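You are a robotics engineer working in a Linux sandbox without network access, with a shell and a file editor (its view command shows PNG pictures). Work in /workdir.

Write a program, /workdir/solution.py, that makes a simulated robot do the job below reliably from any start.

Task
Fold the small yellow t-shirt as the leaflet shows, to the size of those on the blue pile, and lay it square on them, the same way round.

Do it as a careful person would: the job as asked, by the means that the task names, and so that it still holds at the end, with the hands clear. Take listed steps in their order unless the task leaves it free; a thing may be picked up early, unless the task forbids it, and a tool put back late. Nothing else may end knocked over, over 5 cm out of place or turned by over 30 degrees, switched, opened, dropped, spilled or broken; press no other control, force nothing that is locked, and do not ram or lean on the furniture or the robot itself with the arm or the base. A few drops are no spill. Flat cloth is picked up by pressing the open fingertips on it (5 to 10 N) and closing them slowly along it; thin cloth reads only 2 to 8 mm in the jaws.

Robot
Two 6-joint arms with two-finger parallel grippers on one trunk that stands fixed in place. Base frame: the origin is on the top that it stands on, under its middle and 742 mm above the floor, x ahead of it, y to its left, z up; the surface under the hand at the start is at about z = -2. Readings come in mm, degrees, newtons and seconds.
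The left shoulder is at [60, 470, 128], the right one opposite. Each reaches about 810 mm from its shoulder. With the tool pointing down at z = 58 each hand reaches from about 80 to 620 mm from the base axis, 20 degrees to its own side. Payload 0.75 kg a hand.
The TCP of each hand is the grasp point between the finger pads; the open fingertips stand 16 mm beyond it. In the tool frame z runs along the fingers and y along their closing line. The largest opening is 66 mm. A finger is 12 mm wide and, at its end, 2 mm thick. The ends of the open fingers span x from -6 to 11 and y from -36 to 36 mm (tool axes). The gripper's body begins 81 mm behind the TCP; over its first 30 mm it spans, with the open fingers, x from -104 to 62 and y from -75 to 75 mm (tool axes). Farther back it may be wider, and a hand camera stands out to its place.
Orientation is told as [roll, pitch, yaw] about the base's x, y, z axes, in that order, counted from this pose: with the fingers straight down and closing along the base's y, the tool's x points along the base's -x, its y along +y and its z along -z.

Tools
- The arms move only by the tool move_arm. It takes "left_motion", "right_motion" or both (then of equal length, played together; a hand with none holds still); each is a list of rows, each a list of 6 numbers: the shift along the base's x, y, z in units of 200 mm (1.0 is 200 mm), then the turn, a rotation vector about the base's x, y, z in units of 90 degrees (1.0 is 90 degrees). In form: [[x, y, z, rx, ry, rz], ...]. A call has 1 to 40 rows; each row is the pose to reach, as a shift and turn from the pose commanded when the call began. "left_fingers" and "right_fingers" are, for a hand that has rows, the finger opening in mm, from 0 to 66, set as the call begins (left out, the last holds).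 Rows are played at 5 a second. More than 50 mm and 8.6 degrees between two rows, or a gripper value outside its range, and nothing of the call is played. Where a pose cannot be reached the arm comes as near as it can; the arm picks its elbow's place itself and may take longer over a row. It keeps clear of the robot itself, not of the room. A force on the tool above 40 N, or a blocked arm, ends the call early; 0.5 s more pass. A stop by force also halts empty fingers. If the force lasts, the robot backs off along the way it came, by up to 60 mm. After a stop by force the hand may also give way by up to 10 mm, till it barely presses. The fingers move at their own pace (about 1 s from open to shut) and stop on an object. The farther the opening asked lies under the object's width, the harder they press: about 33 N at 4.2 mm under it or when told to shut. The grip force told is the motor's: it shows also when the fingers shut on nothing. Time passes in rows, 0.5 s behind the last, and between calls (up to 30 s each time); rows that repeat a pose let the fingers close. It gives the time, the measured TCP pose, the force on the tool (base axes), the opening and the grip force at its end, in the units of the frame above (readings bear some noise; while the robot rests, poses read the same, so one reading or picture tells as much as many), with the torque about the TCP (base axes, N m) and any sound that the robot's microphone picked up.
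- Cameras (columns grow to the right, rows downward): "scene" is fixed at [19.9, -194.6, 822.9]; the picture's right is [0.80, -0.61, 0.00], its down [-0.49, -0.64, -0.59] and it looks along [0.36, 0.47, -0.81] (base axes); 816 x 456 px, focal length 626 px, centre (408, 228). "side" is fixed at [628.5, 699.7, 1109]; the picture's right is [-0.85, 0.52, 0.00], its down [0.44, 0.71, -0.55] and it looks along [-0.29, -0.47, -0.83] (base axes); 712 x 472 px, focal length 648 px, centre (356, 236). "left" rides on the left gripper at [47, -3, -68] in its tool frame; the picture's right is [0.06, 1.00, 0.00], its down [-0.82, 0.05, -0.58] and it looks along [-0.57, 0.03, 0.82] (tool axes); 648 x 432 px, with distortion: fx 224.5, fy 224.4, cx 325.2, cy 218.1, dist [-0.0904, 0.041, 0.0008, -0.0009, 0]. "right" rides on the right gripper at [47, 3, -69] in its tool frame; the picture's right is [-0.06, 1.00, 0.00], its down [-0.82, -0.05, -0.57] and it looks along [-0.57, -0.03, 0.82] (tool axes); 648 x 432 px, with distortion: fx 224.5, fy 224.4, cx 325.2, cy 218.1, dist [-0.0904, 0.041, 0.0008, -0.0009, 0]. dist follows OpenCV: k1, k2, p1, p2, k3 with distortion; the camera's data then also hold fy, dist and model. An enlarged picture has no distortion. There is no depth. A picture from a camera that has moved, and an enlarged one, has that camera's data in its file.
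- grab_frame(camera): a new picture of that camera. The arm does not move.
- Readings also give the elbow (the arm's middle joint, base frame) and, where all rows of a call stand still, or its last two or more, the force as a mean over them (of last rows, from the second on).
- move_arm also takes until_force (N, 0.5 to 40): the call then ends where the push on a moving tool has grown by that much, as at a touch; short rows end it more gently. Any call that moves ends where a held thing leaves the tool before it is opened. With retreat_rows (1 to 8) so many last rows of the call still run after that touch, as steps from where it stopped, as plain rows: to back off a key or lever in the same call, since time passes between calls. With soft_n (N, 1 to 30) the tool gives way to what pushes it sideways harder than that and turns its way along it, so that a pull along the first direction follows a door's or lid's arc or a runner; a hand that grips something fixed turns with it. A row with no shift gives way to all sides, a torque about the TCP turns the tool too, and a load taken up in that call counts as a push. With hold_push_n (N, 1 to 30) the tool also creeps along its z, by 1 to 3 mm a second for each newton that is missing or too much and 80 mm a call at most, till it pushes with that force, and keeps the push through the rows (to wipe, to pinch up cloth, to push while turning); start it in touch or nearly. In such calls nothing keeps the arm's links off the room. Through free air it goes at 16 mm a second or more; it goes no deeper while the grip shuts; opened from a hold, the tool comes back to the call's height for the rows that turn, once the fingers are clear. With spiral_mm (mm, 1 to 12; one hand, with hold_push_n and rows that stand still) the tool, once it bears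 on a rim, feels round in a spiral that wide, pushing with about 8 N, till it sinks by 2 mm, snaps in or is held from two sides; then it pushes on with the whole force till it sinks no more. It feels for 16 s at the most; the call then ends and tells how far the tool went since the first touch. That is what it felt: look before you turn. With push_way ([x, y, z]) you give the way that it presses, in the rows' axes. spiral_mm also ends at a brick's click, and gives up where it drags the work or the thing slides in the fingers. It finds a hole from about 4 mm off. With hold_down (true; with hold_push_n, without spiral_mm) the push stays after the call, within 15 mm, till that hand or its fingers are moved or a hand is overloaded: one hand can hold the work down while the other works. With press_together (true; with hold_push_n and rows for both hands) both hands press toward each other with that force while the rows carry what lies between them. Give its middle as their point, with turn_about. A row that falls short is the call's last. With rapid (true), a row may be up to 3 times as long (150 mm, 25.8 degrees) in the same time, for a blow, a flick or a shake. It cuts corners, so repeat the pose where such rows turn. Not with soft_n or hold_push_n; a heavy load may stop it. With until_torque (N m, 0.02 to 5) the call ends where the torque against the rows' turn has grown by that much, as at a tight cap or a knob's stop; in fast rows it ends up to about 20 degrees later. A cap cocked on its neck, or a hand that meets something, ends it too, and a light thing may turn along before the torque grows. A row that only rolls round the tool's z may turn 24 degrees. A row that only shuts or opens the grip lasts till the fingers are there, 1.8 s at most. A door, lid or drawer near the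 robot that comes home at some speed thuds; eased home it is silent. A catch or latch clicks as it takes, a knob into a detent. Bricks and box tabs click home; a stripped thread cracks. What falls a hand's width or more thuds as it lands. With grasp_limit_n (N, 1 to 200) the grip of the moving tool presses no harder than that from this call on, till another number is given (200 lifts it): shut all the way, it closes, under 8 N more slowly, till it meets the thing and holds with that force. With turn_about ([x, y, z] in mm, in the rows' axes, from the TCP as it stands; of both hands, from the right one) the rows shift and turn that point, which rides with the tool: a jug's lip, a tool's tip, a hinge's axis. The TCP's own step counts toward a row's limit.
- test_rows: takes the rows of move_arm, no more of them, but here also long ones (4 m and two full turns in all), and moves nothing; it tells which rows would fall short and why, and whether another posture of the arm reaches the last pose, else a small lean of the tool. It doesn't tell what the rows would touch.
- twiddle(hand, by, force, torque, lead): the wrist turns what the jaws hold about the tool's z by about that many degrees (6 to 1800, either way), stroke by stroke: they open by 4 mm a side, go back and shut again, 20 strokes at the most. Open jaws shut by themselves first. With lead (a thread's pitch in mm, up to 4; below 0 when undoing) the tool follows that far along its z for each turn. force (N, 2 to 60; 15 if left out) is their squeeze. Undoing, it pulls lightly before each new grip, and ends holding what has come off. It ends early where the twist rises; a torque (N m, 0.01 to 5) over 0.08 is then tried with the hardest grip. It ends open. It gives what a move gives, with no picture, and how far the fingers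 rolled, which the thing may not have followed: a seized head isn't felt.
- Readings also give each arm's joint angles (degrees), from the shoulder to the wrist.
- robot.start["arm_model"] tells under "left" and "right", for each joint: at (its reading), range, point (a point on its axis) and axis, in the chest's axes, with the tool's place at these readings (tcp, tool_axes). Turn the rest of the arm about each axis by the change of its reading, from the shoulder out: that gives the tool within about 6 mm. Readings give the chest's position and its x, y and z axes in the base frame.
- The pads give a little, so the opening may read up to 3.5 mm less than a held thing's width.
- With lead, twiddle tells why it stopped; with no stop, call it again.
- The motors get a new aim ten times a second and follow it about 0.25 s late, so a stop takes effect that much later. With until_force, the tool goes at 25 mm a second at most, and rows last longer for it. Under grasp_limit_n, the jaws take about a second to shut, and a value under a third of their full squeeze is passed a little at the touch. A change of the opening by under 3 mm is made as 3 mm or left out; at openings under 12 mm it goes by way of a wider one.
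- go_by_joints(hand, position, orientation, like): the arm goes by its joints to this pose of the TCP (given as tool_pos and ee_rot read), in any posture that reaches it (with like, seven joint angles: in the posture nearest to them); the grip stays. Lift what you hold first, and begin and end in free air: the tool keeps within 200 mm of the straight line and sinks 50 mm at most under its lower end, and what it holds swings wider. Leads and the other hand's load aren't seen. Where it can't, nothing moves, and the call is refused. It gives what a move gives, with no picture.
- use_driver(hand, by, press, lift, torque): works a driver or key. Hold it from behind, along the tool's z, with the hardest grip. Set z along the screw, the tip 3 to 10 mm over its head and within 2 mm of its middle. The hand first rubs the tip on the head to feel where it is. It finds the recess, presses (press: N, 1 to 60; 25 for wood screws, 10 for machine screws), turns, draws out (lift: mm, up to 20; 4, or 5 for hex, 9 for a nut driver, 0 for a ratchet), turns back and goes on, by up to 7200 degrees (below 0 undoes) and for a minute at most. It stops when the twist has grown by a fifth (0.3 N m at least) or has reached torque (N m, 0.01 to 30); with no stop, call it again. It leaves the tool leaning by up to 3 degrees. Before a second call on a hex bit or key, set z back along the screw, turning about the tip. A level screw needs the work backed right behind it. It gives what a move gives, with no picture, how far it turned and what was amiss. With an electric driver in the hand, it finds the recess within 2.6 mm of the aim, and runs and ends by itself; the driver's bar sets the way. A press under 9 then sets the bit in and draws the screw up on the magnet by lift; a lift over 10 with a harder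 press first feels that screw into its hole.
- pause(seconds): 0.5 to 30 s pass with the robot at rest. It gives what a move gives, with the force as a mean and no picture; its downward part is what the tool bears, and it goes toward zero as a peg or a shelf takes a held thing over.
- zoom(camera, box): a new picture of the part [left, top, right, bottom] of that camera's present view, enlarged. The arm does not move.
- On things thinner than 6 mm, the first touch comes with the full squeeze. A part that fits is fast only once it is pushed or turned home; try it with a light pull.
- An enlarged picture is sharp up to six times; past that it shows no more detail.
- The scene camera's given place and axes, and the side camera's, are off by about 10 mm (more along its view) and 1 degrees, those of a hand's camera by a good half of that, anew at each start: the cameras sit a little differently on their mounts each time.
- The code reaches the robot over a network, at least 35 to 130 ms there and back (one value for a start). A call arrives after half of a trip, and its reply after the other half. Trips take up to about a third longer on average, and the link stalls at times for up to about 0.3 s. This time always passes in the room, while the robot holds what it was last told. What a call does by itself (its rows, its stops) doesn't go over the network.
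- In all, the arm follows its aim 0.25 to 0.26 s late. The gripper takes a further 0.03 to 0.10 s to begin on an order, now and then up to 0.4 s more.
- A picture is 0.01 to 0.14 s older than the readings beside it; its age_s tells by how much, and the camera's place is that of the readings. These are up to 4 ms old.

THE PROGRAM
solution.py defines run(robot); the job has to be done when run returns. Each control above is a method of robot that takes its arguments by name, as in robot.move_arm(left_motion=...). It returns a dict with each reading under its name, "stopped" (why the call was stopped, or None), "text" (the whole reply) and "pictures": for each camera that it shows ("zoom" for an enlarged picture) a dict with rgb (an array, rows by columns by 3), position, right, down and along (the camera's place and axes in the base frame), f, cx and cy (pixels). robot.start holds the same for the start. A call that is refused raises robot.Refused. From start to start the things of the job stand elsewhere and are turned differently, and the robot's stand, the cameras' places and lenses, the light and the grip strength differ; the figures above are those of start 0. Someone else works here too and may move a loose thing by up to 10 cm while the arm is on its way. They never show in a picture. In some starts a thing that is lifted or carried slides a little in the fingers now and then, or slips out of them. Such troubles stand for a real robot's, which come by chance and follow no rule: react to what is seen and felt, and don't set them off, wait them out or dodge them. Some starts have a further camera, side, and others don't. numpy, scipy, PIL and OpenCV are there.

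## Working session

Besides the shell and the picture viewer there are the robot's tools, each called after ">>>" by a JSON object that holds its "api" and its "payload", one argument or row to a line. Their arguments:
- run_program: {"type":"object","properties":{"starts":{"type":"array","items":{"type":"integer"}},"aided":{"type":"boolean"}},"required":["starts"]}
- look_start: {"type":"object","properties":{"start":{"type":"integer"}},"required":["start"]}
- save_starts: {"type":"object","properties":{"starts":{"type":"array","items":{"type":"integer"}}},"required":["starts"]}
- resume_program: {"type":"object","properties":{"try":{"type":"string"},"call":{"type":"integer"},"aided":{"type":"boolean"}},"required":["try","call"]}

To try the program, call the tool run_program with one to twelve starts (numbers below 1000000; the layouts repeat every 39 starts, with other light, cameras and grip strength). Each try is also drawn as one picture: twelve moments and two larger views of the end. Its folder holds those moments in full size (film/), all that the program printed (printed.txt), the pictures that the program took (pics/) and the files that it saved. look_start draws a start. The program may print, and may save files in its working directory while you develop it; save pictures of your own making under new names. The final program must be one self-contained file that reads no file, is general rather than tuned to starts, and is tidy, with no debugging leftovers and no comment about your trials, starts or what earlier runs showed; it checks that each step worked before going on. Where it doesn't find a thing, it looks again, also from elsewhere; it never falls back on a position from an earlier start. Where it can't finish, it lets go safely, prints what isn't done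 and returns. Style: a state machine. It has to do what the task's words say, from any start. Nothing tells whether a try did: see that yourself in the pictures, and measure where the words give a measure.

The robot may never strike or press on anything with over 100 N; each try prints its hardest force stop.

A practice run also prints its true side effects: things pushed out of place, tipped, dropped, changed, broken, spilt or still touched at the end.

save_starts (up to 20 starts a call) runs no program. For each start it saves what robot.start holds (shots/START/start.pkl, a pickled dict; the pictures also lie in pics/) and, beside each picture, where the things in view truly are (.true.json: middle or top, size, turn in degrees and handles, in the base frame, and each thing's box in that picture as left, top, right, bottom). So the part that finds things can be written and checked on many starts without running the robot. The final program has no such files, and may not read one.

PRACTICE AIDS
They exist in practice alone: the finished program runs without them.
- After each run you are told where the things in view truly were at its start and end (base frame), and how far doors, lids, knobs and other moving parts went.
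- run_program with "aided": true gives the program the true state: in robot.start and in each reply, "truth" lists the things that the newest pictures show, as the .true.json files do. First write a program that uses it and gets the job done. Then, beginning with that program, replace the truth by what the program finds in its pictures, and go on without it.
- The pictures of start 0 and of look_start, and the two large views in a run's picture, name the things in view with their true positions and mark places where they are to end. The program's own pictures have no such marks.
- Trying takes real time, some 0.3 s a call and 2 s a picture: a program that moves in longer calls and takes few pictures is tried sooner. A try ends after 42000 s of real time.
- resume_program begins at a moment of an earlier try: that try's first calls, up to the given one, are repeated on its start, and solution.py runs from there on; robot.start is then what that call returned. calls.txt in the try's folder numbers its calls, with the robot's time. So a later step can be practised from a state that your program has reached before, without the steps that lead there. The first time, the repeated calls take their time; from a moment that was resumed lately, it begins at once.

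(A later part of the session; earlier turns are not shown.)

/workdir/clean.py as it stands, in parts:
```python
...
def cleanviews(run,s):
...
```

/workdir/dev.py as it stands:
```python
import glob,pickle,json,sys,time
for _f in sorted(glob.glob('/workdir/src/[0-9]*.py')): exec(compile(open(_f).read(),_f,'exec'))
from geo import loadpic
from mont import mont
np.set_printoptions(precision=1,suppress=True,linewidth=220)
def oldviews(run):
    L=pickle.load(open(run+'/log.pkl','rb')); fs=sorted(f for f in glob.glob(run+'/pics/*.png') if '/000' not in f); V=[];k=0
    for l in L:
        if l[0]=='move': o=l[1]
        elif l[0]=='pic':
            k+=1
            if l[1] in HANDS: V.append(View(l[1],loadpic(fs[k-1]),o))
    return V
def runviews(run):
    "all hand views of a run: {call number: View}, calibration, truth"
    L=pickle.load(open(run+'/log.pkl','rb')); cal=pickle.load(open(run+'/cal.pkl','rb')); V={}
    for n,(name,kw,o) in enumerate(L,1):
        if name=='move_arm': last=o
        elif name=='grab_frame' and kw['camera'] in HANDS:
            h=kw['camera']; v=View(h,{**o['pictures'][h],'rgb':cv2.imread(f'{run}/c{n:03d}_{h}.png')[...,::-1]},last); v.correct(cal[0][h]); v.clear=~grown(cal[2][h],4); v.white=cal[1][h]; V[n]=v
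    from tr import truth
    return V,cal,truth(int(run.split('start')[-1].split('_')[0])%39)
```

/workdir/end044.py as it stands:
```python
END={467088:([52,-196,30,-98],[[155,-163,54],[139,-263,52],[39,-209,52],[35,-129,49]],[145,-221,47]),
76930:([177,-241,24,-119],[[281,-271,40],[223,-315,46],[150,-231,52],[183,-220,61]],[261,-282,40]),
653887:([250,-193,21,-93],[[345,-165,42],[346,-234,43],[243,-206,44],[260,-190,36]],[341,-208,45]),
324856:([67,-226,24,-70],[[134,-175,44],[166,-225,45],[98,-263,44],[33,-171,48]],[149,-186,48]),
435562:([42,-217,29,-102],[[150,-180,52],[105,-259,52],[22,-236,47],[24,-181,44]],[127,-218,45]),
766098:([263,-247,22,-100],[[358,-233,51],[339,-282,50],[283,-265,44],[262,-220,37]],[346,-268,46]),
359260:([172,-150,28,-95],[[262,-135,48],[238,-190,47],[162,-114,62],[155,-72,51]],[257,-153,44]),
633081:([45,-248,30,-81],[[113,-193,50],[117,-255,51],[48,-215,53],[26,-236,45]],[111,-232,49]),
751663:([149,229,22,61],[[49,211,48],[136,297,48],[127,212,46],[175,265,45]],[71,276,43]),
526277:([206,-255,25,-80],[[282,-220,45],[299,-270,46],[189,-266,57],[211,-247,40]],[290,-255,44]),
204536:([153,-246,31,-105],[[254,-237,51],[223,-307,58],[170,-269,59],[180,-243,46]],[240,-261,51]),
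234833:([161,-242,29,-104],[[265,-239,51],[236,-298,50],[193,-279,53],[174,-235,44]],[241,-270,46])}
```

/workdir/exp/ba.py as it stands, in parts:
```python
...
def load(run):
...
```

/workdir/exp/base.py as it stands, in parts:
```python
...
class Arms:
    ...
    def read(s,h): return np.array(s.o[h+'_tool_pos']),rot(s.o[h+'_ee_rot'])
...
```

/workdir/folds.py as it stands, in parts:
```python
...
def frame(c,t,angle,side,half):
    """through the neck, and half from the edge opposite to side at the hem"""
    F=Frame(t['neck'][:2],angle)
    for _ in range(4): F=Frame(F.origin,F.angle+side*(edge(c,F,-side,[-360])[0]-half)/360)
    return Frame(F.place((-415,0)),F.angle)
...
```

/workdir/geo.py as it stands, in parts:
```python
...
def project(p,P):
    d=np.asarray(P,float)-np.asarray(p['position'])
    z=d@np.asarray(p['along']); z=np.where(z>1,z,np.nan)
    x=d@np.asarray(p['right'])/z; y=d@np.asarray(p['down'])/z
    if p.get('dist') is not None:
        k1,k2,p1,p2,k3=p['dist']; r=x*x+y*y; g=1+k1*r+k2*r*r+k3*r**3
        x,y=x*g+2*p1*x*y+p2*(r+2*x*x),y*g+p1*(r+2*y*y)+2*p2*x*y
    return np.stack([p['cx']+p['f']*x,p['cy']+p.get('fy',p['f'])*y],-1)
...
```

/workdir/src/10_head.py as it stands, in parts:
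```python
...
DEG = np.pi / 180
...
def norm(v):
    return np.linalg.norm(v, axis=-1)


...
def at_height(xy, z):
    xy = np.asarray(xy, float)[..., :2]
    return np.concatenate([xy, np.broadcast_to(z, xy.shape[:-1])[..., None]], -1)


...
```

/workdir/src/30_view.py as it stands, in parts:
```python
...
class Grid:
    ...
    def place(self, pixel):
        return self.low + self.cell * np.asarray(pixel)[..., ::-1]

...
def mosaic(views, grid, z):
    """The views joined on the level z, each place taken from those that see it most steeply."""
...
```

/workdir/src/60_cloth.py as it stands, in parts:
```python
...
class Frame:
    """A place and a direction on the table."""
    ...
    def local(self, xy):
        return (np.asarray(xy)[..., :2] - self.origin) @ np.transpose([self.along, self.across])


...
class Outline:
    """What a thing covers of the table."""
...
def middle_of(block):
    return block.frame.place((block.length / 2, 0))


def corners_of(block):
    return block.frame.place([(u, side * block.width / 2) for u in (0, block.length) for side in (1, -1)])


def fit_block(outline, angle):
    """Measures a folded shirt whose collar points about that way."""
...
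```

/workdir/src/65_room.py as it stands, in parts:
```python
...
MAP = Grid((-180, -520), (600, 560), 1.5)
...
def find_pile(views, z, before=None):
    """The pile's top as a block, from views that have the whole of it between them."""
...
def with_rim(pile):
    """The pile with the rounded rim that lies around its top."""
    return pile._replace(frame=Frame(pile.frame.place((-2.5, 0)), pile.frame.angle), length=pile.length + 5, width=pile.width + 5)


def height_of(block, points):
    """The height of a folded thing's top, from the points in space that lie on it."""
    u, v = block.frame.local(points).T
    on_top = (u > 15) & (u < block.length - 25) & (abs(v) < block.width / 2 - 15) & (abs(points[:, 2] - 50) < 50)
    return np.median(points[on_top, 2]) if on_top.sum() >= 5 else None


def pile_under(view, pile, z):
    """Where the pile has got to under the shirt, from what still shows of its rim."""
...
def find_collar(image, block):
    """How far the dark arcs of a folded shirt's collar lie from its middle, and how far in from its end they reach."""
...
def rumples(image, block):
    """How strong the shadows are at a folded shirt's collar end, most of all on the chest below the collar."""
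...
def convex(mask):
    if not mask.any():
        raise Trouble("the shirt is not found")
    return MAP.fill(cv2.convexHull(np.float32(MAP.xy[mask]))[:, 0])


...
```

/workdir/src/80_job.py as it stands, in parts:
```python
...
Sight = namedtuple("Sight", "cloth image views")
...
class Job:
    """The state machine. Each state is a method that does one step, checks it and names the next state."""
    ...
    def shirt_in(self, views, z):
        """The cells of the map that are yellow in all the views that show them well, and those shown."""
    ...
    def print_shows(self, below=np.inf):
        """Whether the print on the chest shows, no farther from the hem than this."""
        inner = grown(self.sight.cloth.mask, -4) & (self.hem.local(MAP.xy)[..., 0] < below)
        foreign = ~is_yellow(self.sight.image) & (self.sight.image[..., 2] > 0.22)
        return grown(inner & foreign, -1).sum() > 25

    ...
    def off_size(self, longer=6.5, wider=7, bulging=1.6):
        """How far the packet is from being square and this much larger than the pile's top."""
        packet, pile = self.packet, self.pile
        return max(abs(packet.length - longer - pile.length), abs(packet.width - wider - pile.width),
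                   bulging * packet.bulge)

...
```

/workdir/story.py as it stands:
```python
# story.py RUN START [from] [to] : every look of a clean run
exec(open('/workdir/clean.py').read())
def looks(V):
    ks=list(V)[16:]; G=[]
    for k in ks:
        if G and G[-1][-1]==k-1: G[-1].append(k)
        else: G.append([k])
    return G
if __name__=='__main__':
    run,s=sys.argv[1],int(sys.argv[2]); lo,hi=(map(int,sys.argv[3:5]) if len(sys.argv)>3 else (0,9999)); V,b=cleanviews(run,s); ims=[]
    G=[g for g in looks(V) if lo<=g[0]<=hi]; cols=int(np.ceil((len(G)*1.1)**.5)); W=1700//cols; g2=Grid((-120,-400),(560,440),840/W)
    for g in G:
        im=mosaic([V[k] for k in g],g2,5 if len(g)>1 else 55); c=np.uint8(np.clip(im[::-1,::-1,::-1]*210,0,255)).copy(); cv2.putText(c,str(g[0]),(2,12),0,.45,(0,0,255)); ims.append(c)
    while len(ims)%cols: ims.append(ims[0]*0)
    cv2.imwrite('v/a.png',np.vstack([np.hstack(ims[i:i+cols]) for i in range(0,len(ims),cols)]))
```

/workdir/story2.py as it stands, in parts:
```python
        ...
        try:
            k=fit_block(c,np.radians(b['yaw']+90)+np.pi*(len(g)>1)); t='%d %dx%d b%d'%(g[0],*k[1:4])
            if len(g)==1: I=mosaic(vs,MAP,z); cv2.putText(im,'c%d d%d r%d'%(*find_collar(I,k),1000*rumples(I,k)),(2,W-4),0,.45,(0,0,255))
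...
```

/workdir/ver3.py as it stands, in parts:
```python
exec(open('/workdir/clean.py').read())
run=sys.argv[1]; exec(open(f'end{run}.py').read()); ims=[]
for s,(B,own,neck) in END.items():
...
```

View /workdir/v/c044.png

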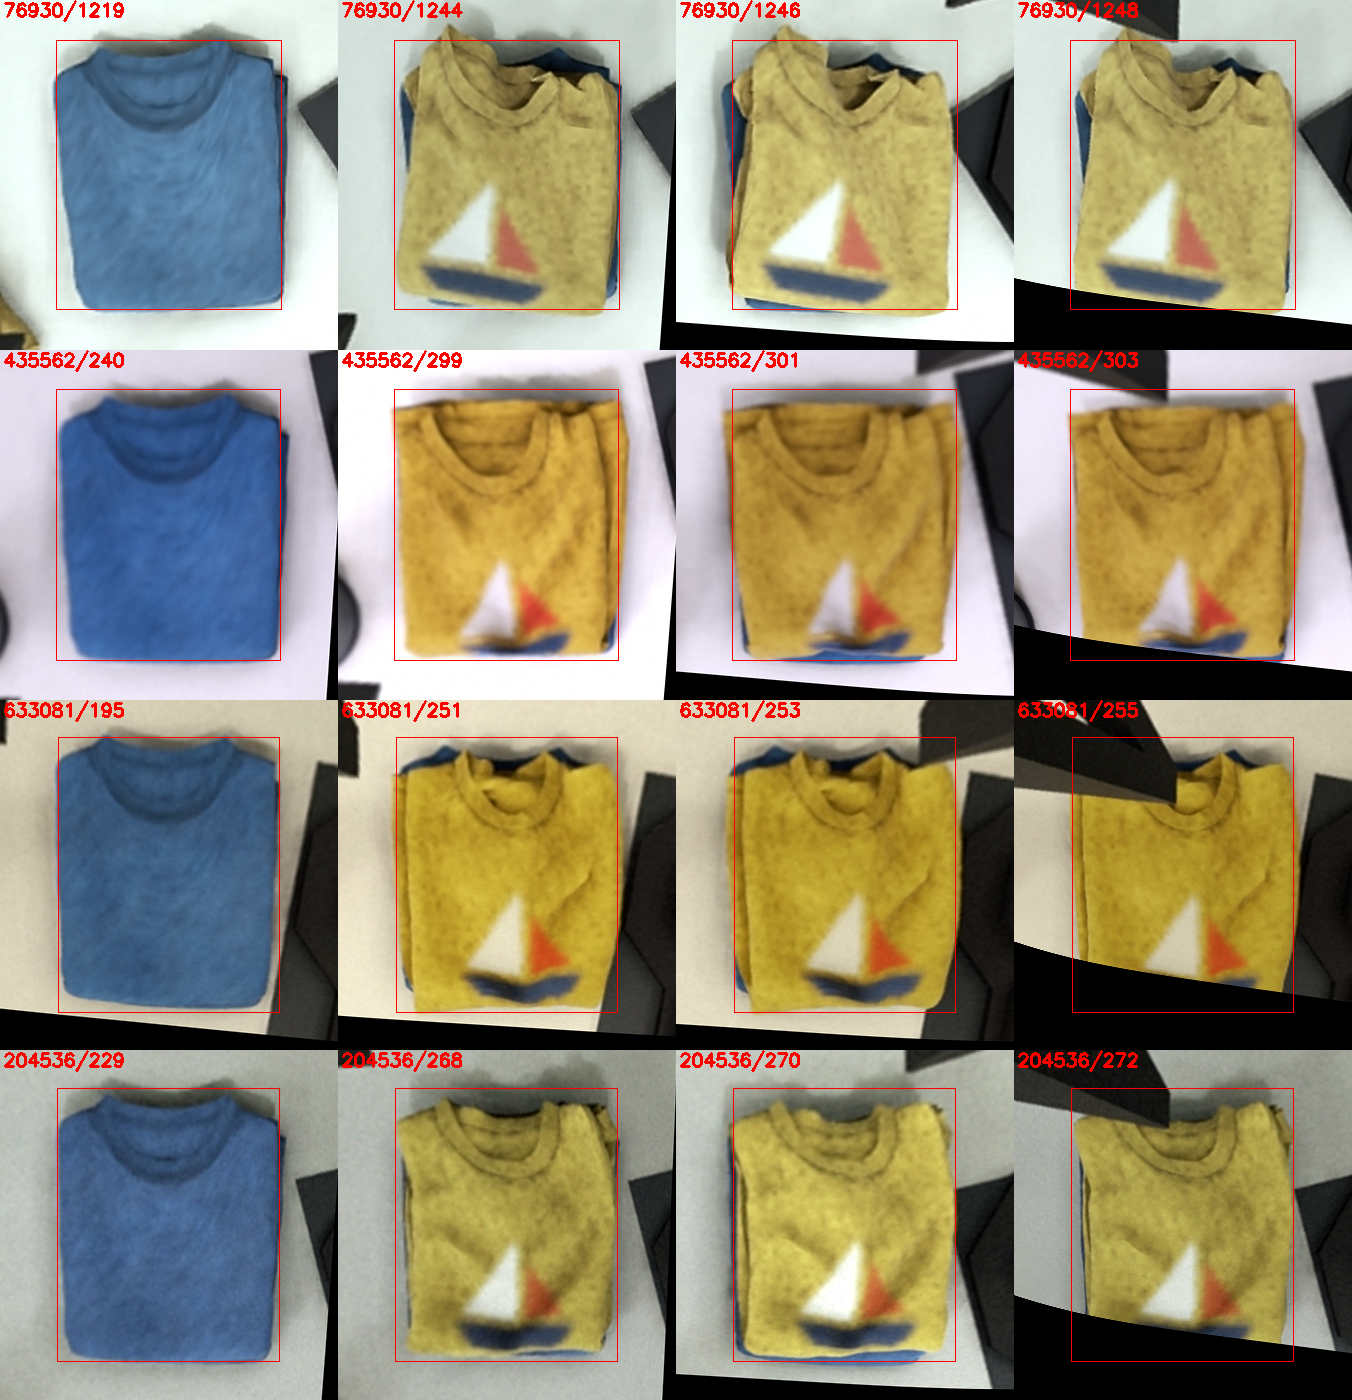

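```bash
cd /workdir && cat src/50_arms.py && sed -n 1,196p src/45_plan.py && grep -n "def body" -B25 -A22 src/20_kin.py | head -90
```

```text
# ---------------------------------------------------------------- moving the arms

def in_rows(paths, step, swing):
    """Poses along the hands' joint paths of equal length, no farther apart than step and swing."""
    rows = {hand: [] for hand in paths}
    for k in range(1, max(map(len, paths.values()))):
        for count in itertools.count(2):
            parts = {hand: forward(hand, np.linspace(path[k - 1], path[k], count))
                     for hand, path in paths.items()}
            if all(norm(np.diff(points, axis=0)).max() <= step
                   and norm(turn_between(axes[:-1], axes[1:])).max() <= swing
                   for points, axes in parts.values()):
                break
        for hand, (points, axes) in parts.items():
            rows[hand] += zip(points[1:], axes[1:])
    return rows


class Arms:
    """Moves the hands to true poses, allowing for the offsets of the joints' readings."""

    def __init__(self, robot):
        self.robot, self.reply = robot, robot.start
        self.errors = {hand: np.zeros(len(ERROR_SPREAD)) for hand in HANDS}
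        self.command = {hand: read_pose(self.reply, hand) for hand in HANDS}
        self.doubt = dict.fromkeys(HANDS, 0.2)

    def joints(self, hand):
        return inverse(hand, *self.command[hand]) + self.errors[hand][:6]

    def aim(self, hand):
        return forward(hand, self.joints(hand))

    def pose(self, hand):
        return forward(hand, inverse(hand, *read_pose(self.reply, hand)) + self.errors[hand][:6])

    def force(self, hand):
        return np.array(self.reply[hand + "_ft_force"])

    def opening(self, hand):
        return self.reply[hand + "_gripper_width"]

    def as_read(self, hand, q):
        """The readings that go with these joints, with the wrist kept off its stops."""
        offsets = self.errors[hand][:6]
        near_stop = (abs(q - offsets)[3:] > WRIST_STOPS).any()
        return (shifted(hand, q, 0.0, offsets - PITCH_MARGIN) if near_stop else q) - offsets

    def motion(self, hand, poses):
        """The rows that lead from the hand's command through these poses."""
        point, axes = self.command[hand]
        return [np.r_[(p - point - TCP_TO_TIP * (a - axes)[:, 2]) / 200, turn_between(axes, a) / (90 * DEG)].tolist()
                for p, a in poses]

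    def play(self, paths, fingers=None, step=45.0, **options):
        """Plays a joint path for each hand named; returns None, or why it ended early."""
        rapid = step > 48
        paths = {hand: np.array([inverse(hand, *self.command[hand]), *(self.as_read(hand, q) for q in path)])
                 for hand, path in paths.items()}
        rows = in_rows(paths, step, (20 if rapid else 8.3) * DEG)
        if rapid:
            options["rapid"] = True
        for hand in rows:
            width = fingers.get(hand) if isinstance(fingers, dict) else fingers
            if width is not None:
                options[hand + "_fingers"] = float(width)
        for begin in range(0, max(map(len, rows.values())), 40):
            for hand, path in rows.items():
                options[hand + "_motion"] = self.motion(hand, path[begin:begin + 40])
            self.reply = self.robot.move_arm(**options)
            fault, short = self.reply["stopped"], "out of reach" in self.reply["text"]
            for hand, path in rows.items():
                wanted, reached = path[:begin + 40][-1], read_pose(self.reply, hand)
                astray = norm(reached[0] - wanted[0]) > (30 if short else 50)
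                self.command[hand] = wanted
                if short or astray or self.reply["stopped"]:
                    self.command[hand], self.doubt[hand] = reached, 2.0
                if astray:
                    fault = fault or "the %s hand did not get there" % hand
            if fault:
                return fault
        return None

    def bend_elbows(self):
        """Brings back an elbow that stands beyond straight: with the wrist at its stop it can bend one way only."""
        for hand, _ in itertools.product(HANDS, range(3)):
            if self.reply[hand + "_joint angles"][3] * DEG < STRAIGHT_ELBOW + 3 * DEG:
                swivel, shoulder, elbow, roll, _, twist = inverse(hand, *self.command[hand])
                poses = [forward(hand, np.array([swivel, shoulder + (elbow - bend) / 2, bend, roll, PITCH_STOP, twist]))
                         for bend in np.arange(0, 40, 4) * DEG]
                self.reply = self.robot.move_arm(rapid=True, **{hand + "_motion": self.motion(hand, poses)})
                halted = self.reply["stopped"] or "out of reach" in self.reply["text"]
                self.command[hand] = read_pose(self.reply, hand) if halted else poses[-1]

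    def pressed(self, hand, depth):
        """After the hand has crept to a force: its command lies about this far beyond where it stands."""
        point, axes = self.command[hand]
        beyond = (point - read_pose(self.reply, hand)[0]) @ axes[:, 2]
        self.command[hand] = point + (depth - beyond) * axes[:, 2], axes
        self.doubt[hand] += 0.8

    def hangs_free(self, hand):
        """In free air the hand stands about where its command is, which tells how far that has crept."""
        (point, axes), (read_point, read_axes) = self.command[hand], read_pose(self.reply, hand)
        self.doubt[hand] = share = self.doubt[hand] / (1 + self.doubt[hand])
        self.command[hand] = point + share * (read_point - point), turn(share * turn_between(axes, read_axes)) @ axes

    def view(self, hand):
        view = View(hand, self.robot.grab_frame(camera=hand)["pictures"][hand], self.reply)
        view.correct(self.errors[hand])
        return view



# ---------------------------------------------------------------- planning the hands' ways

class Trouble(Exception):
    """A step did not go as planned."""


class NoWay(Trouble):
    """The arms cannot do this without leaving their reach or touching something."""


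Box = namedtuple("Box", "middle axes half")
ROBOT_PARTS = [Box(np.array([0, 0, 40.0]), spin(2, angle), (57, 24, 50))
               for angle in np.arange(4) * np.pi / 4]
MAST = Box(np.array([-307, 0, 403.0]), spin(1, -0.29), (232, 36, 400))
ROBOT_PARTS += [MAST]
ROBOT_PARTS += [Box(np.array([0, 472 * side, 0]), np.eye(3), (160, 110, 18)) for side in (1, -1)]
ROBOT_PARTS += [Box(np.array([0, 472 * side, 0]), np.eye(3), (135, 88, 160)) for side in (1, -1)]
OFF_SHOULDER = np.array([147] * 2 + [122] * 4 + [109] * 8 + [0] * 5)

# A stop on a hand's way: the fingertips' place, the yaw wanted there (up to half turns), how much
# that yaw matters, whether both fingertips have to touch, the lean wanted (a level vector), and the
# slope of what they touch (a level vector, uphill).
Stop = namedtuple("Stop", "point yaw strict level lean slope", defaults=(1.0, False, (0.0, 0.0), (0.0, 0.0)))

# The tool's attitudes to choose from: its turn from the yaw wanted, its cant about the jaws' closing
# line, and its pitch about the ridge of cloth between them.
TURNS, CANTS, PITCHES = DEG * np.array(list(itertools.product(
    range(0, 360, 15), (-95, -80, -66, -54, -44, -36, -28, -20, -10, 0, 10, 20, 28, 36, 44, 54, 66, 80, 95),
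    (-75, -51, -34, -17, 0, 17, 34, 51, 75)))).T
ATTITUDES = spin(2, TURNS) @ spin(0, PITCHES) @ spin(1, -CANTS) @ FINGERS_DOWN


def box_distance(box, points):
    outside = abs((points - box.middle) @ box.axes) - box.half
    return norm(np.maximum(outside, 0)) + np.minimum(outside.max(-1), 0)


def elbow_in(q):
    """How far the elbow is from sticking out over the robot's side, where the room is not seen."""
    return 0.2 + np.sin(q[..., 1]) * abs(np.sin(q[..., 0]))


def joint_room(q):
    """How far the joints are from their limits, and the wrist from the swivel's axis, over which the arm flips."""
    off_axis = np.sin(q[..., 1]) + np.sin(q[..., 1] + q[..., 2]) - 0.2
    return np.minimum.reduce([np.minimum(q - JOINT_LOW, JOINT_HIGH - q).min(-1), elbow_in(q), off_axis])


def tucked(q):
    """These joints with the upper arm leaning back no farther than keeps the elbow in."""
    less = max(0.0, -np.arcsin(0.19 / max(0.19, abs(np.sin(q[0])))) - q[1])
    return np.maximum(q + less * np.array([0, 1, -1, 0, 0, 0]), JOINT_LOW)


def crowding(gap):
    return np.maximum(0, 1 - gap / 22) ** 2 + 50 * (gap < 2)


def leaning_in(stop, other):
    """Hands that work close together point toward each other, to keep their bodies apart."""
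    toward = (other.point - stop.point)[:2]
    return stop._replace(lean=stop.lean + 0.35 * unit(toward) * (norm(toward) < 190))


class Planner:
    """Chooses the tools' axes along the fingertips' ways, clear of the room and of each other."""

    def __init__(self):
        self.table, self.things, self.swivel_offset = 0.0, {}, dict.fromkeys(HANDS, 0.0)

    def mast_as_read(self, hand):
        """The robot keeps clear of its mast by the joints' readings, which may put the mast farther ahead."""
        return MAST._replace(middle=MAST.middle + [max(0.0, SHOULDER[hand][1] * self.swivel_offset[hand]), 0, 0])

    def clearance(self, hand, balls):
        balls, radii = balls[..., :-4, :], RADII[:-4]
        soft = balls[..., 2] - self.table + 8
        hard = norm(balls - SHOULDER[hand]) - OFF_SHOULDER
        low, high = balls.reshape(-1, 3).min(0), balls.reshape(-1, 3).max(0)
        parts = [self.mast_as_read(hand) if box is MAST else box for box in ROBOT_PARTS]
        for name, box in [*enumerate(parts), *self.things.items()]:
            if box_distance(box, (low + high) / 2) > norm(high - low) / 2 + 70:
                continue
            if name == "pile":
                soft = np.minimum(soft, box_distance(box, balls))
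            else:
                hard = np.minimum(hard, box_distance(box, balls))
        soft[..., :2] += 25
        return (np.minimum(soft, hard) - radii).min(-1)

    def choices(self, hand, stop, opening, most=220):
        """The joints, balls, costs and twists of the best postures at a stop."""
        axes = turn(at_height(-normal(stop.slope), 0.0)) @ spin(2, stop.yaw) @ ATTITUDES
        q = inverse(hand, stop.point, axes)
        room = joint_room(q)
        if stop.level:
            above = inverse(hand, stop.point + 50 * UP, axes)
            usable = (PITCHES == 0) & (abs(CANTS) < 45 * DEG) & (abs(above - q).max(-1) < 0.8)
            room = np.where(usable, np.minimum(room, joint_room(above)), -1)
        ridge = heading(stop.yaw + TURNS)
        cost = (stop.strict * (wrap(2 * TURNS) / 2) ** 2 + 0.6 * (CANTS - stop.lean @ ridge) ** 2
                + 0.6 * np.clip(stop.strict, 1, 3) * (PITCHES - stop.lean @ normal(ridge)) ** 2
                + np.maximum(0, 1 - room / 0.12) ** 2 + 0.03 * q[:, 3] ** 2)
        best = np.flatnonzero(room > 0)
        best = best[np.argsort(cost[best])[:4 * most]]
        if len(best) == 0:
            raise NoWay("out of the %s hand's reach" % hand)
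        balls = body(hand, q[best], opening)
        gap = self.clearance(hand, balls)
        cost = cost[best] + crowding(gap) + 100 * stop.level * (gap < -2)
        kept = np.argsort(cost)[:most]
        twist = 0.6 * min(stop.strict, 3) * CANTS + 12 * (np.cos(TURNS + 0.01) < 0)
        return q[best[kept]], balls[kept], cost[kept], twist[best[kept]]

    @staticmethod
    def cheapest(choices, others, start):
        """The cost, joints and balls of the smoothest cheap chain through the choices."""
        total, before, trail = np.zeros(1), None if start is None else start[None], []
        for k, (q, balls, cost, twist) in enumerate(choices):
            if others is not None:
                gap = gap_between(balls, others[k])
                cost = cost + crowding(gap) + 8 * np.clip(1 - gap / 18, 0, 0.7) ** 2
            change = total[None] + (0 if before is None else ((q[:, None] - before) ** 2).sum(-1) ** 1.5)
            if k:
                change = change + abs(twist[:, None] - choices[k - 1][3])
            trail.append(np.broadcast_to(change.argmin(1), len(q)))
            total, before = cost + change.min(1), q
        picks = [total.argmin()]
        for back in trail[:0:-1]:
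            picks.insert(0, back[picks[0]])
        return total.min(), *(np.array([c[part][k] for c, k in zip(choices, picks)]) for part in (0, 1))

    def plan(self, ways, starts, standing, opening=40.0):
        """Joint paths through the stops of one or both hands, and their cost for each stop.

        starts holds the joints of hands that go on from where they are; standing those of a hand at rest.
        """
        if len(ways) == 2:
            ways = {hand: [leaning_in(*pair) for pair in zip(way, ways[OTHER[hand]])] for hand, way in ways.items()}
        choices = {hand: [self.choices(hand, stop, opening) for stop in way] for hand, way in ways.items()}
        best = (np.inf, None)
        for first in ways:
            second, count = OTHER[first], len(ways[first])
            others = [body(second, standing[second], OPEN)] * count if second in standing else None
            paths, costs = {}, {}
            for hand in [first, second, first] if second in ways else [first]:
                costs[hand], paths[hand], others = self.cheapest(choices[hand], others, starts.get(hand))
            best = min(best, (sum(costs.values()), paths), key=lambda found: found[0])
        if best[0] > 50 + count or count > 1 and self.gaps(
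                {**{hand: np.array([q] * count) for hand, q in standing.items()}, **best[1]}, opening, 0).min() < -9:
            raise NoWay("no room for the hands")
        return best[1], best[0] / count

    def gaps(self, paths, opening, sag):
        """The least gaps along the paths: between the arms, and between each arm and the room."""
        balls = {hand: body(hand, np.linspace(path[:-1], path[1:], 10), opening) for hand, path in paths.items()}
        return np.array([gap_between(*balls.values()).min()]
                        + [self.clearance(hand, balls[hand] - sag * UP).min() for hand in HANDS])

    def free_way(self, start, end):
        """Joint paths for both hands from start to end on which they touch nothing."""
        def gaps(paths):
            elbows = [elbow_in(np.linspace(path[:-1], path[1:], 6)).min() for path in paths.values()]
            return np.r_[self.gaps(paths, OPEN, 25), 35 + UPPER_ARM * np.array(elbows)]

        def raised(q):
            return tucked(np.r_[q[0], max(q[1] - 0.35, -1.0), q[2:]])

        def drawn_in(q):
            return tucked(np.r_[q[0], -0.6, 1.7, q[3:]])

        def swung_ahead(q):
            return raised(np.r_[0.6 * q[0], q[1:]])

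        def detours(a, b):
            if a is b:
                return [[a] * 4]
            return [np.linspace(a, b, 4), [a, raised(a), raised(b), b], [a, a, a, b], [a, b, b, b],
                    [a, drawn_in(a), drawn_in(b), b], [a, swung_ahead(a), swung_ahead(b), b]]

        wanted = np.minimum(14, np.minimum(*(gaps({hand: np.array([q[hand]] * 2) for hand in HANDS})
                                             for q in (start, end))) - 3)
        options = sorted(itertools.product(*(enumerate(detours(start[hand], end[hand])) for hand in HANDS)),
                         key=lambda pair: pair[0][0] + pair[1][0])
        chance = np.random.default_rng(0)
        for scatter, pair in itertools.product(np.linspace(0, 0.4, 12), options):
            paths = {hand: np.array(path) for hand, (_, path) in zip(HANDS, pair)}
            for hand, path in paths.items():
                if scatter and start[hand] is not end[hand]:
                    via = path[1:3] + chance.normal(0, scatter, (2, 6))
                    path[1:3] = np.where(joint_room(via)[:, None] > 0, via, path[1:3])
            if (gaps(paths) >= wanted).all():
                return paths
        raise NoWay("no free way")
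66-        return np.r_[reached - point - shift, 30 * turn_between(axes, turned), 10 * (x - q)]
67-
68-    return least_squares(misfit, np.clip(q, low, high), bounds=(low, high), max_nfev=15).x
69-
70-
71-def azimuth(hand, point):
72-    return bearing(np.asarray(point)[:2] - SHOULDER[hand][:2])
73-
74-
75-def read_pose(reply, hand):
76-    axes = Rotation.from_euler("xyz", reply[hand + "_ee_rot"], degrees=True).as_matrix() @ FINGERS_DOWN
77-    return np.array(reply[hand + "_tool_pos"]) + TCP_TO_TIP * axes[:, 2], axes
78-
79-
80-
81-# Balls that cover the gripper: x, y, z from the fingertips' middle, share of the opening in y, radius.
82-GRIPPER = np.array([[2, 3, -10, 0.5, 9], [2, -3, -10, -0.5, 9], [0, 7, -42, 0.5, 16],
83-                    [0, -7, -42, -0.5, 16], [0, 10, -80, 0.5, 24], [0, -10, -80, -0.5, 24],
84-                    [0, 52, -110, 0, 30], [0, -52, -110, 0, 30], [47, 0, -92, 0, 22],
85-                    [-82, 10, -125, 0, 33], [-82, -10, -125, 0, 33], [-40, 0, -150, 0, 26],
86-                    [0, 0, -150, 0, 42], [0, 0, -216, 0, 42]])
87-ALONG_LINK = np.array([0.0, 0.2, 0.4, 0.6, 0.8])[:, None]
88-RADII = np.r_[GRIPPER[:, 4], [40] * 9]
89-
90-
91:def body(hand, q, opening):
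92-    """Middles of the balls that cover the gripper, the forearm and the upper arm."""
93-    elbow, wrist, axes = links(hand, q)
94-    elbow, wrist = elbow[..., None, :], wrist[..., None, :]
95-    local = GRIPPER[:, :3] + np.outer(GRIPPER[:, 3], [0, opening, 0]) + WRIST_TO_TIP * UP
96-    return np.concatenate([wrist + local @ np.swapaxes(axes, -1, -2), elbow + ALONG_LINK * (wrist - elbow),
97-                           elbow + ALONG_LINK[1:] * (SHOULDER[hand] - elbow)], -2)
98-
99-
100-def gap_between(balls, others):
101-    """The least distance between two arms' balls (one set or many)."""
102-    squares = ((balls ** 2).sum(-1)[..., None] + (others ** 2).sum(-1)[..., None, :]
103-               - 2 * balls @ np.swapaxes(others, -1, -2))
104-    return (np.sqrt(np.maximum(squares, 0)) - RADII[:, None] - RADII).min((-2, -1))
```

```bash
cd /workdir && sed -i "s/'c%d r%d'%(find_collar(I,k),/'c%d d%d r%d'%(*find_collar(I,k),/" story2.py && python3 story2.py 044 751663 && cp v/a.png v/s751663.png; ls runs/044_start751663/film
```

```text
00_0s.png
01_45s.png
02_84s.png
03_119s.png
04_173s.png
05_250s.png
06_352s.png
07_493s.png
08_683s.png
09_802s.png
10_942s.png
11_1081s.pngTraceback (most recent call last):
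  File "/workdir/story2.py", line 8, in <module>
    t=vs[0].on_level(np.array([[325,120.]]),0)[0]; t2=vs[1].on_level(np.array([[325,120.]]),0)[0]
      ^^^^^^^^^^^^^^
AttributeError: 'View' object has no attribute 'on_level'
```

View /workdir/v/s751663.png

```text
The path /workdir/v/s751663.png does not exist. Please provide a valid path.
```

```bash
cd /workdir && cat > lay.py <<'EOF'
# lay.py RUN START... : every view from above of the shirt on the pile
exec(open('/workdir/clean.py').read())
run=sys.argv[1]; exec(open(f'end{run}.py').read()); ims=[]
for s in map(int,sys.argv[2:]):
    B=END[s][0]; V,b=cleanviews(run,s); top=B[2]+10.5; z=top+20; F=Frame(B[:2],(B[3]+90)*DEG)
    for k in [k for k in V if k-1 not in V and k+1 not in V]:
        v=V[k]; m=Job.shirt_in(_J,[v],z)[0]
        if m.sum()<5000: continue
        cl=Outline(MAP,convex(m))
        if norm(cl.points.mean(0)-B[:2])>70: continue
        im=mosaic([v],MAP,z); pk=fit_block(cl,F.angle)
        uu,vv=np.meshgrid(np.arange(150,-150,-1.4),np.arange(135,-135,-1.4),indexing='ij'); P=F.place(np.stack([uu,vv],-1))
        c=cv2.remap(cv2.GaussianBlur(v.rgb,(0,0),.3),np.float32(v.project(at_height(P,z))),None,cv2.INTER_CUBIC)[...,::-1].copy()
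        cv2.putText(c,'%d %dx%d b%d'%(k,*pk[1:4]),(2,12),0,.45,(0,0,255)); cv2.putText(c,'c%d d%d r%d'%(*find_collar(im,pk),1000*rumples(im,pk)),(2,210),0,.45,(0,0,255)); ims.append(c)
    while len(ims)%9: ims.append(ims[0]*0)
cv2.imwrite('v/a.png',np.vstack([np.hstack(ims[i:i+9]) for i in range(0,len(ims),9)]))
EOF
python3 lay.py 044 751663 76930 359260; ls runs/044_start751663/pics/*.png | xargs -n1 basename | sed 's/.png//;s/_left/L/;s/_right/R/' | tr '\n' ' '
```

```text
000L 000R 000_scene 000_side 002L 003R 005L 006R 009L 010R 012L 013R 015L 016R 019L 020R 022L 023R 025L 026R 029L 040L 041R 043L 044R 046L 047R 060L 061R 064L 065R 084L 085R 087L 088R 104L 105R 108L 109R 122L 123R 126L 127R 129L 130R 138L 139R 142L 143R 156L 157R 159L 160R 170L 171R 173L 174R 189L 191L 192R 194L 195R 212L 220L 226L 235L 236R 238L 239R 249L 250R 252L 253R 262L 263R 265L 266R 275L 276R 278L 279R 288L 289R 291L 292R 302L 303R 305L 306R 321L 322R 324L 325R 339L 340R 342L 343R 345L 346R 358L 359R 361L 362R 364L 365R 374L 375R 377L 378R 380L 381R 394L 395R 397L 398R 404L 405R 407L 408R 410L 411R 425L 427L 428R 442L 452L 460L 461R 463L 464R 476L 477R 479L 480R 488L 489R 491L 492R 501L 502R 504L 505R 521L 522R 524L 525R 539L 540R 542L 543R 557L 558R 560L 561R 575L 576R 578L 579R 592L 593R 596L 597R 599L 600R 611L 612R 614L 615R 617L 618R 624L 625R 627L 628R 631L 632R 644L 645R 647L 648R 654L 655R 657L 658R 673L 675L 676R 691L 699L 713L 715L 717L 
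```

View /workdir/v/a.png

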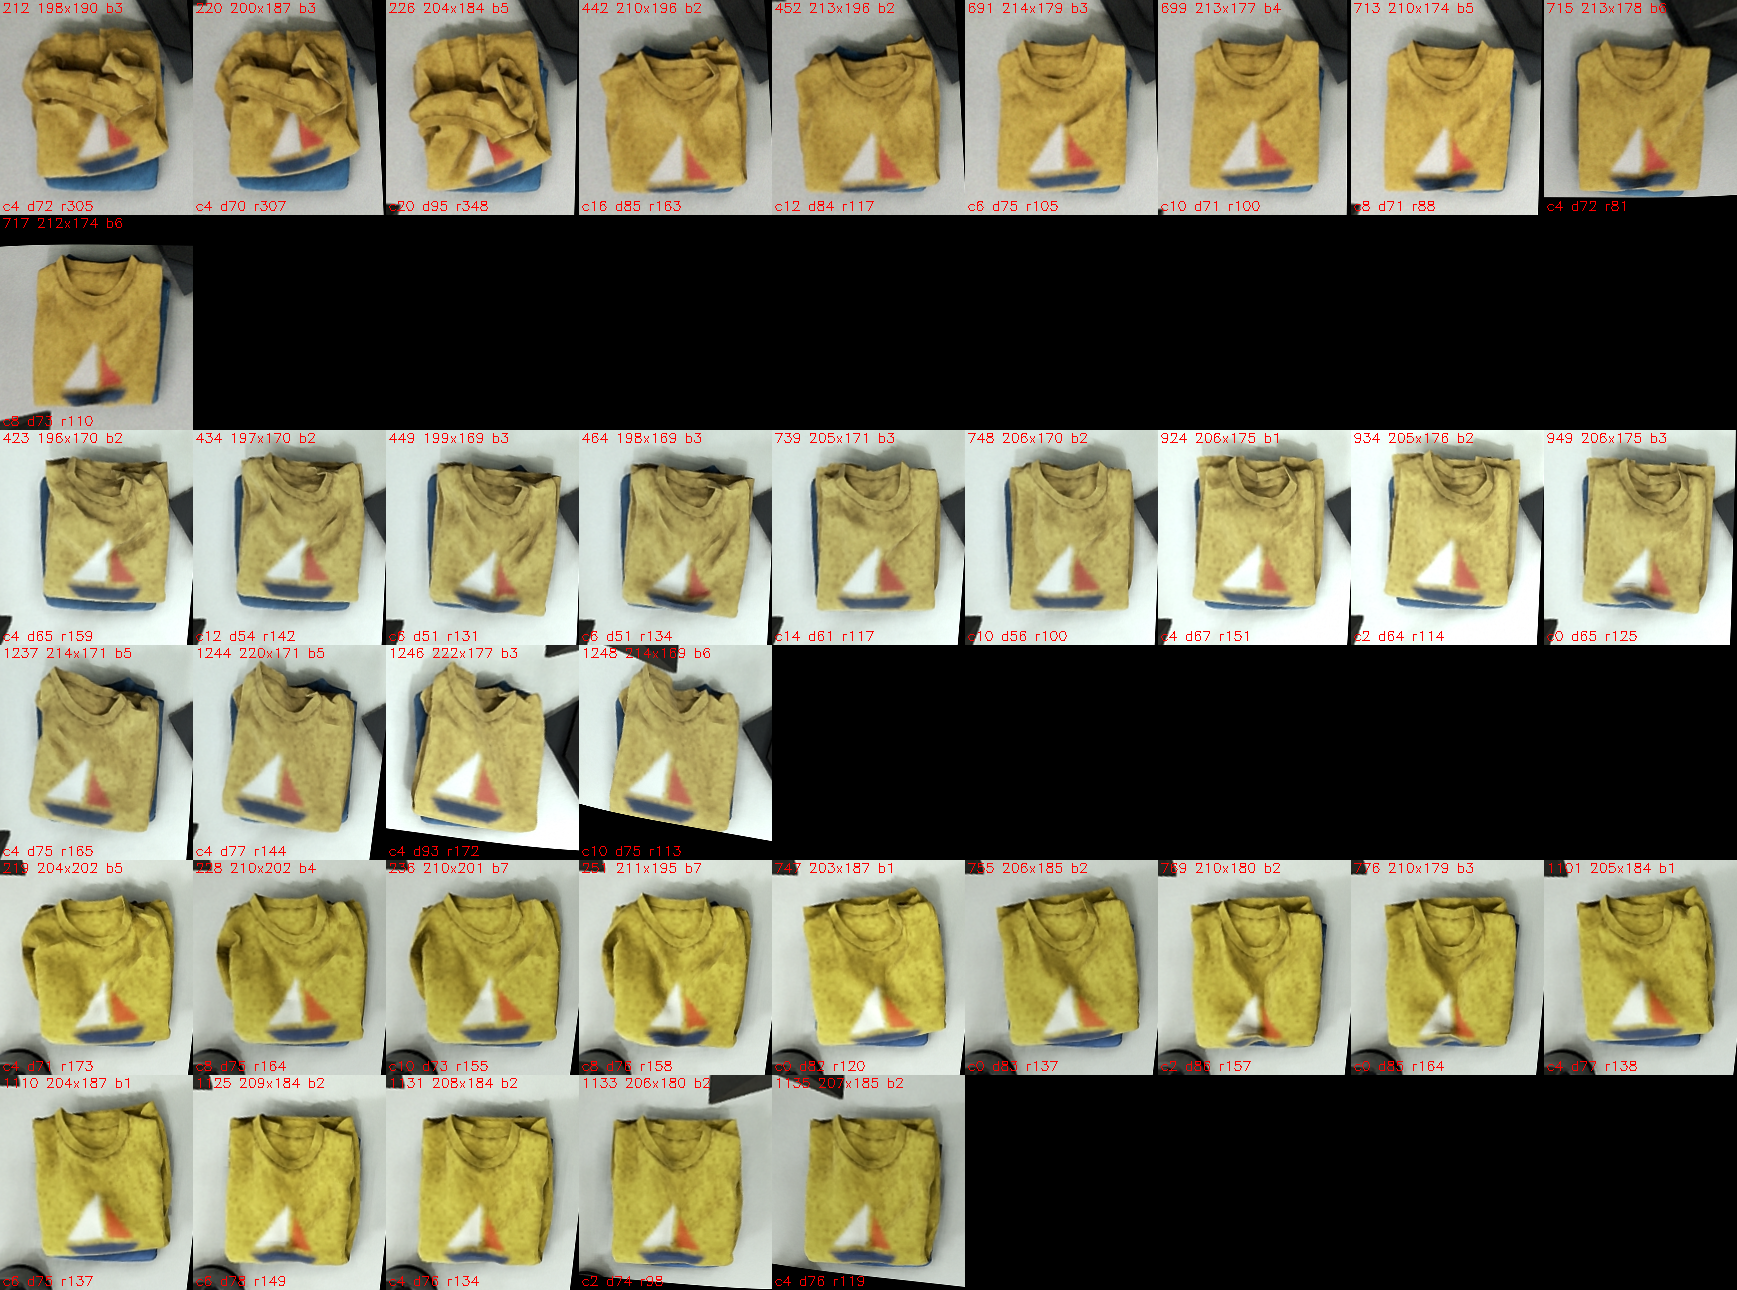

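```bash
cd /workdir && cat > /tmp/t.py <<'EOF'
exec(open('/workdir/clean.py').read())
exec(open('end044.py').read())
for s in END:
    B=END[s][0]; V,b=cleanviews('044',s); E,W,F,pts=pickle.load(open(f'runs/044_start{s}/cal.pkl','rb'))
    p=find_pile(list(V.values())[:16],30.); top=height_of(p,pts); print(s,'top est %.0f true %.0f'%(top,B[2]+10.5),end=' ')
    top=max(top,B[2]+10.5-42+35)
    if s not in (76930,): 
        k=[k for k in V if k-1 not in V and k+1 not in V][0]; q=find_pile([V[k]],top,p); print(q and np.round(q[1:])); continue
    print()
    for k in [k for k in V if k-1 not in V and k+1 not in V]:
        v=V[k]; z=top+20; m=Job.shirt_in(_J,[v],z)[0]
        if m.sum()<5000 or norm(Outline(MAP,m).points.mean(0)-B[:2])>70:
            try: q=find_pile([v],top,p)
            except Trouble: q=None
            print('  ',k,'pile',q and (np.round(q[1:]),middle_of(q))); p=q or p; continue
        cl=Outline(MAP,convex(m)); im=mosaic([v],MAP,z); p=pile_under(v,p,top); pk=fit_block(cl,p.frame.angle); pr=with_rim(p)
        class J: packet=pk; pile=p; sight=Sight(cl,im,[v]); hem=p.frame
        off=pr.frame.local(corners_of(pk))-pr.frame.local(corners_of(pr))
        print('  ',k,'shirt',np.round(pk[1:]),'offsize %.0f'%Job.off_size(J),'print',Job.print_shows(J),find_collar(im,pk),'%.3f'%rumples(im,pk),np.int_(off).tolist())
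EOF
python3 /tmp/t.py; grep -n "def is_yellow" -A14 src/*.py; sed -n 185,215p runs/044_start751663/calls.txt | tr '\n' ';'
```

```text
467088 top est 34 true 40 [215. 177.   5.   7.]
76930 top est 27 true 34 
   29 pile (array([214., 176.,   5.,   5.]), array([ 176.7, -243.8]))
   134 pile (array([218., 178.,  13.,  23.]), array([ 171.6, -235.8]))
   136 pile (array([173., 176.,  40.,  61.]), array([ 197.2, -258.6]))
   184 pile (array([214., 177.,   5.,   5.]), array([ 176.8, -244.7]))
   405 pile (array([215., 177.,   6.,   5.]), array([ 176.5, -244.6]))
   423 shirt [200. 174.   2.   2.] offsize 21 print True (np.int64(2), np.int64(66)) 0.160 [[26, -7], [16, 0], [6, -19], [-3, -11]]
   434 shirt [202. 174.   2.   3.] offsize 19 print True (np.int64(12), np.int64(56)) 0.143 [[30, -6], [15, 2], [11, -23], [-3, -15]]
   449 shirt [203. 173.   3.   5.] offsize 19 print True (np.int64(8), np.int64(51)) 0.132 [[17, -4], [-2, 5], [-1, -27], [-21, -17]]
   464 shirt [202. 173.   4.   4.] offsize 20 print True (np.int64(6), np.int64(52)) 0.135 [[16, -3], [-4, 6], [-2, -28], [-23, -18]]
   722 pile (array([214., 177.,   6.,   6.]), array([ 176.4, -244.8]))
   739 shirt [209. 175.   3.   5.] offsize 11 print True (np.int64(14), np.int64(63)) 0.119 [[7, -8], [0, 0], [-1, -18], [-9, -9]]
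   748 shirt [210. 174.   3.   5.] offsize 11 print True (np.int64(10), np.int64(59)) 0.102 [[8, -7], [-2, 1], [0, -20], [-11, -11]]
   908 pile (array([214., 177.,   6.,   6.]), array([ 178.7, -243.8]))
   924 shirt [211. 179.   2.   4.] offsize 10 print True (np.int64(4), np.int64(68)) 0.155 [[18, 0], [6, 3], [9, -13], [-1, -10]]
   934 shirt [210. 180.   2.   4.] offsize 10 print True (np.int64(2), np.int64(63)) 0.118 [[23, 2], [6, 5], [13, -17], [-3, -14]]
   949 shirt [210. 179.   4.   5.] offsize 10 print True (np.int64(0), np.int64(65)) 0.128 [[6, -3], [-2, 0], [-2, -13], [-11, -9]]
   1219 pile (array([215., 178.,   5.,   7.]), array([ 180.6, -244.3]))
   1237 shirt [219. 175.   6.   9.] offsize 10 print True (np.int64(4), np.int64(90)) 0.170 [[4, -4], [4, 4], [2, -4], [2, 3]]
   1244 shirt [224. 174.   6.   7.] offsize 11 print True (np.int64(4), np.int64(78)) 0.145 [[6, -5], [3, 3], [10, -8], [7, 0]]
   1246 shirt [227. 180.   4.  10.] offsize 6 print True (np.int64(4), np.int64(96)) 0.175 [[7, 1], [2, 4], [14, -5], [8, -2]]
   1248 shirt [219. 173.   6.   7.] offsize 12 print True (np.int64(8), np.int64(93)) 0.115 [[3, -7], [4, 2], [1, -5], [3, 4]]
653887 top est 25 true 32 [215. 177.   5.   6.]
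324856 top est 28 true 34 [214. 176.   5.   5.]
435562 top est 32 true 40 [216. 178.   5.   6.]
766098 top est 26 true 32 [216. 177.   5.   6.]
359260 top est 31 true 38 [217. 179.   5.   6.]
633081 top est 34 true 40 [216. 176.   4.   5.]
751663 top est 27 true 32 [216. 178.   5.   6.]
526277 top est 27 true 36 [216. 178.   5.   5.]
204536 top est 32 true 42 [217. 177.   4.   6.]
234833 top est 33 true 40 [216. 177.   5.   6.]
src/30_view.py:114:def is_yellow(image):
src/30_view.py-115-    red, green, blue = np.moveaxis(cv2.GaussianBlur(image, (0, 0), 0.8), -1, 0)
src/30_view.py-116-    return (blue < 0.66 * np.minimum(red, 1.15 * green)) & (red > 0.12)
src/30_view.py-117-
src/30_view.py-118-
src/30_view.py-119-def is_blue(image):
src/30_view.py-120-    red, green, blue = np.moveaxis(cv2.GaussianBlur(image, (0, 0), 0.8), -1, 0)
src/30_view.py-121-    return (blue > 1.35 * red) & (blue > red + 0.12) & (blue > green)
src/30_view.py-122-
185 275.2 s move_arm;186 276.4 s move_arm;187 279.2 s move_arm;188 279.4 s grab_frame;189 282.7 s move_arm;190 284.2 s move_arm;191 285.5 s move_arm;192 286.6 s move_arm;193 289.5 s move_arm;194 289.6 s grab_frame;195 293.3 s move_arm;196 294.7 s move_arm;197 296.1 s move_arm;198 303.9 s move_arm;199 305.1 s move_arm;200 306.4 s move_arm;201 308.2 s move_arm;202 308.3 s grab_frame;203 308.6 s grab_frame;204 310.0 s move_arm;205 310.1 s grab_frame;206 310.2 s grab_frame;207 313.7 s move_arm;208 315.1 s move_arm;209 320.7 s move_arm;210 328.3 s move_arm;211 329.5 s move_arm;212 330.7 s move_arm;213 332.5 s move_arm;214 332.6 s grab_frame;215 332.7 s grab_frame;
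```

```bash
cd /workdir && for d in runs/043_* runs/044_*; do cmp -s solution.py $d/solution.py || echo DIFF $d; done; echo compared; grep -n -i "open(\|pickle\|truth\|imwrite\|imread\|debug\|trial\|earlier run\|TODO\|sleep" solution.py; grep -n "print(" solution.py; sed -n 1,32p solution.py
cat > /tmp/t.py <<'EOF'
exec(open('/workdir/clean.py').read())
exec(open('end044.py').read())
for s in END:
    B=END[s][0]; V,b=cleanviews('044',s); t=''
    for k in [k for k in V if k-1 not in V and k+1 not in V]:
        m=Job.shirt_in(_J,[V[k]],B[2]+30)[0]
        t+='Y' if m.sum()>5000 and norm(Outline(MAP,m).points.mean(0)-B[:2])<70 else '.'
    print(s,t,'layings',t.count('.Y'))
EOF
python3 /tmp/t.py
```

```text
compared
1474:        print("Not done: " + self.undone if self.undone else "The shirt lies folded on the pile.")
1476:            print("Not done: the leaflet is not back in its place")
2260:        print("%s: %s" % (state.__name__, str(trouble)[:80]))
"""Folds the yellow t-shirt as the leaflet shows and lays it on the blue pile.

Lengths are in mm and in the base frame, angles in radians unless a name says otherwise.
A pose is a pair (point between the fingertips, tool axes as columns).
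"""
import contextlib
import itertools
from collections import namedtuple

import cv2
import numpy as np
from scipy import ndimage
from scipy.optimize import least_squares
from scipy.spatial.transform import Rotation
from scipy.stats import theilslopes

HANDS = ("left", "right")
OTHER = {"left": "right", "right": "left"}
SIDE = {"left": 1.0, "right": -1.0}
UP = np.array([0.0, 0.0, 1.0])
DEG = np.pi / 180


# ---------------------------------------------------------------- small geometry

def norm(v):
    return np.linalg.norm(v, axis=-1)


def unit(v):
    v = np.asarray(v, float)
    return v / (norm(v)[..., None] + 1e-12)
467088 ..YYYY layings 1
76930 .....YYYY.YY.YYY.YYYY layings 4
653887 ..YYYY layings 1
324856 ..YYYY layings 1
435562 ....YYYYYY layings 1
766098 ....YY.YYYYY layings 2
359260 ..YYYY.YYYY.YYYYYY layings 3
633081 ..YYYYYY layings 1
751663 ..YYY.YY.YYYYY layings 3
526277 ....YYYY layings 1
204536 ..YYYYY.Y layings 2
234833 ..YYYY.YYYY layings 2
```

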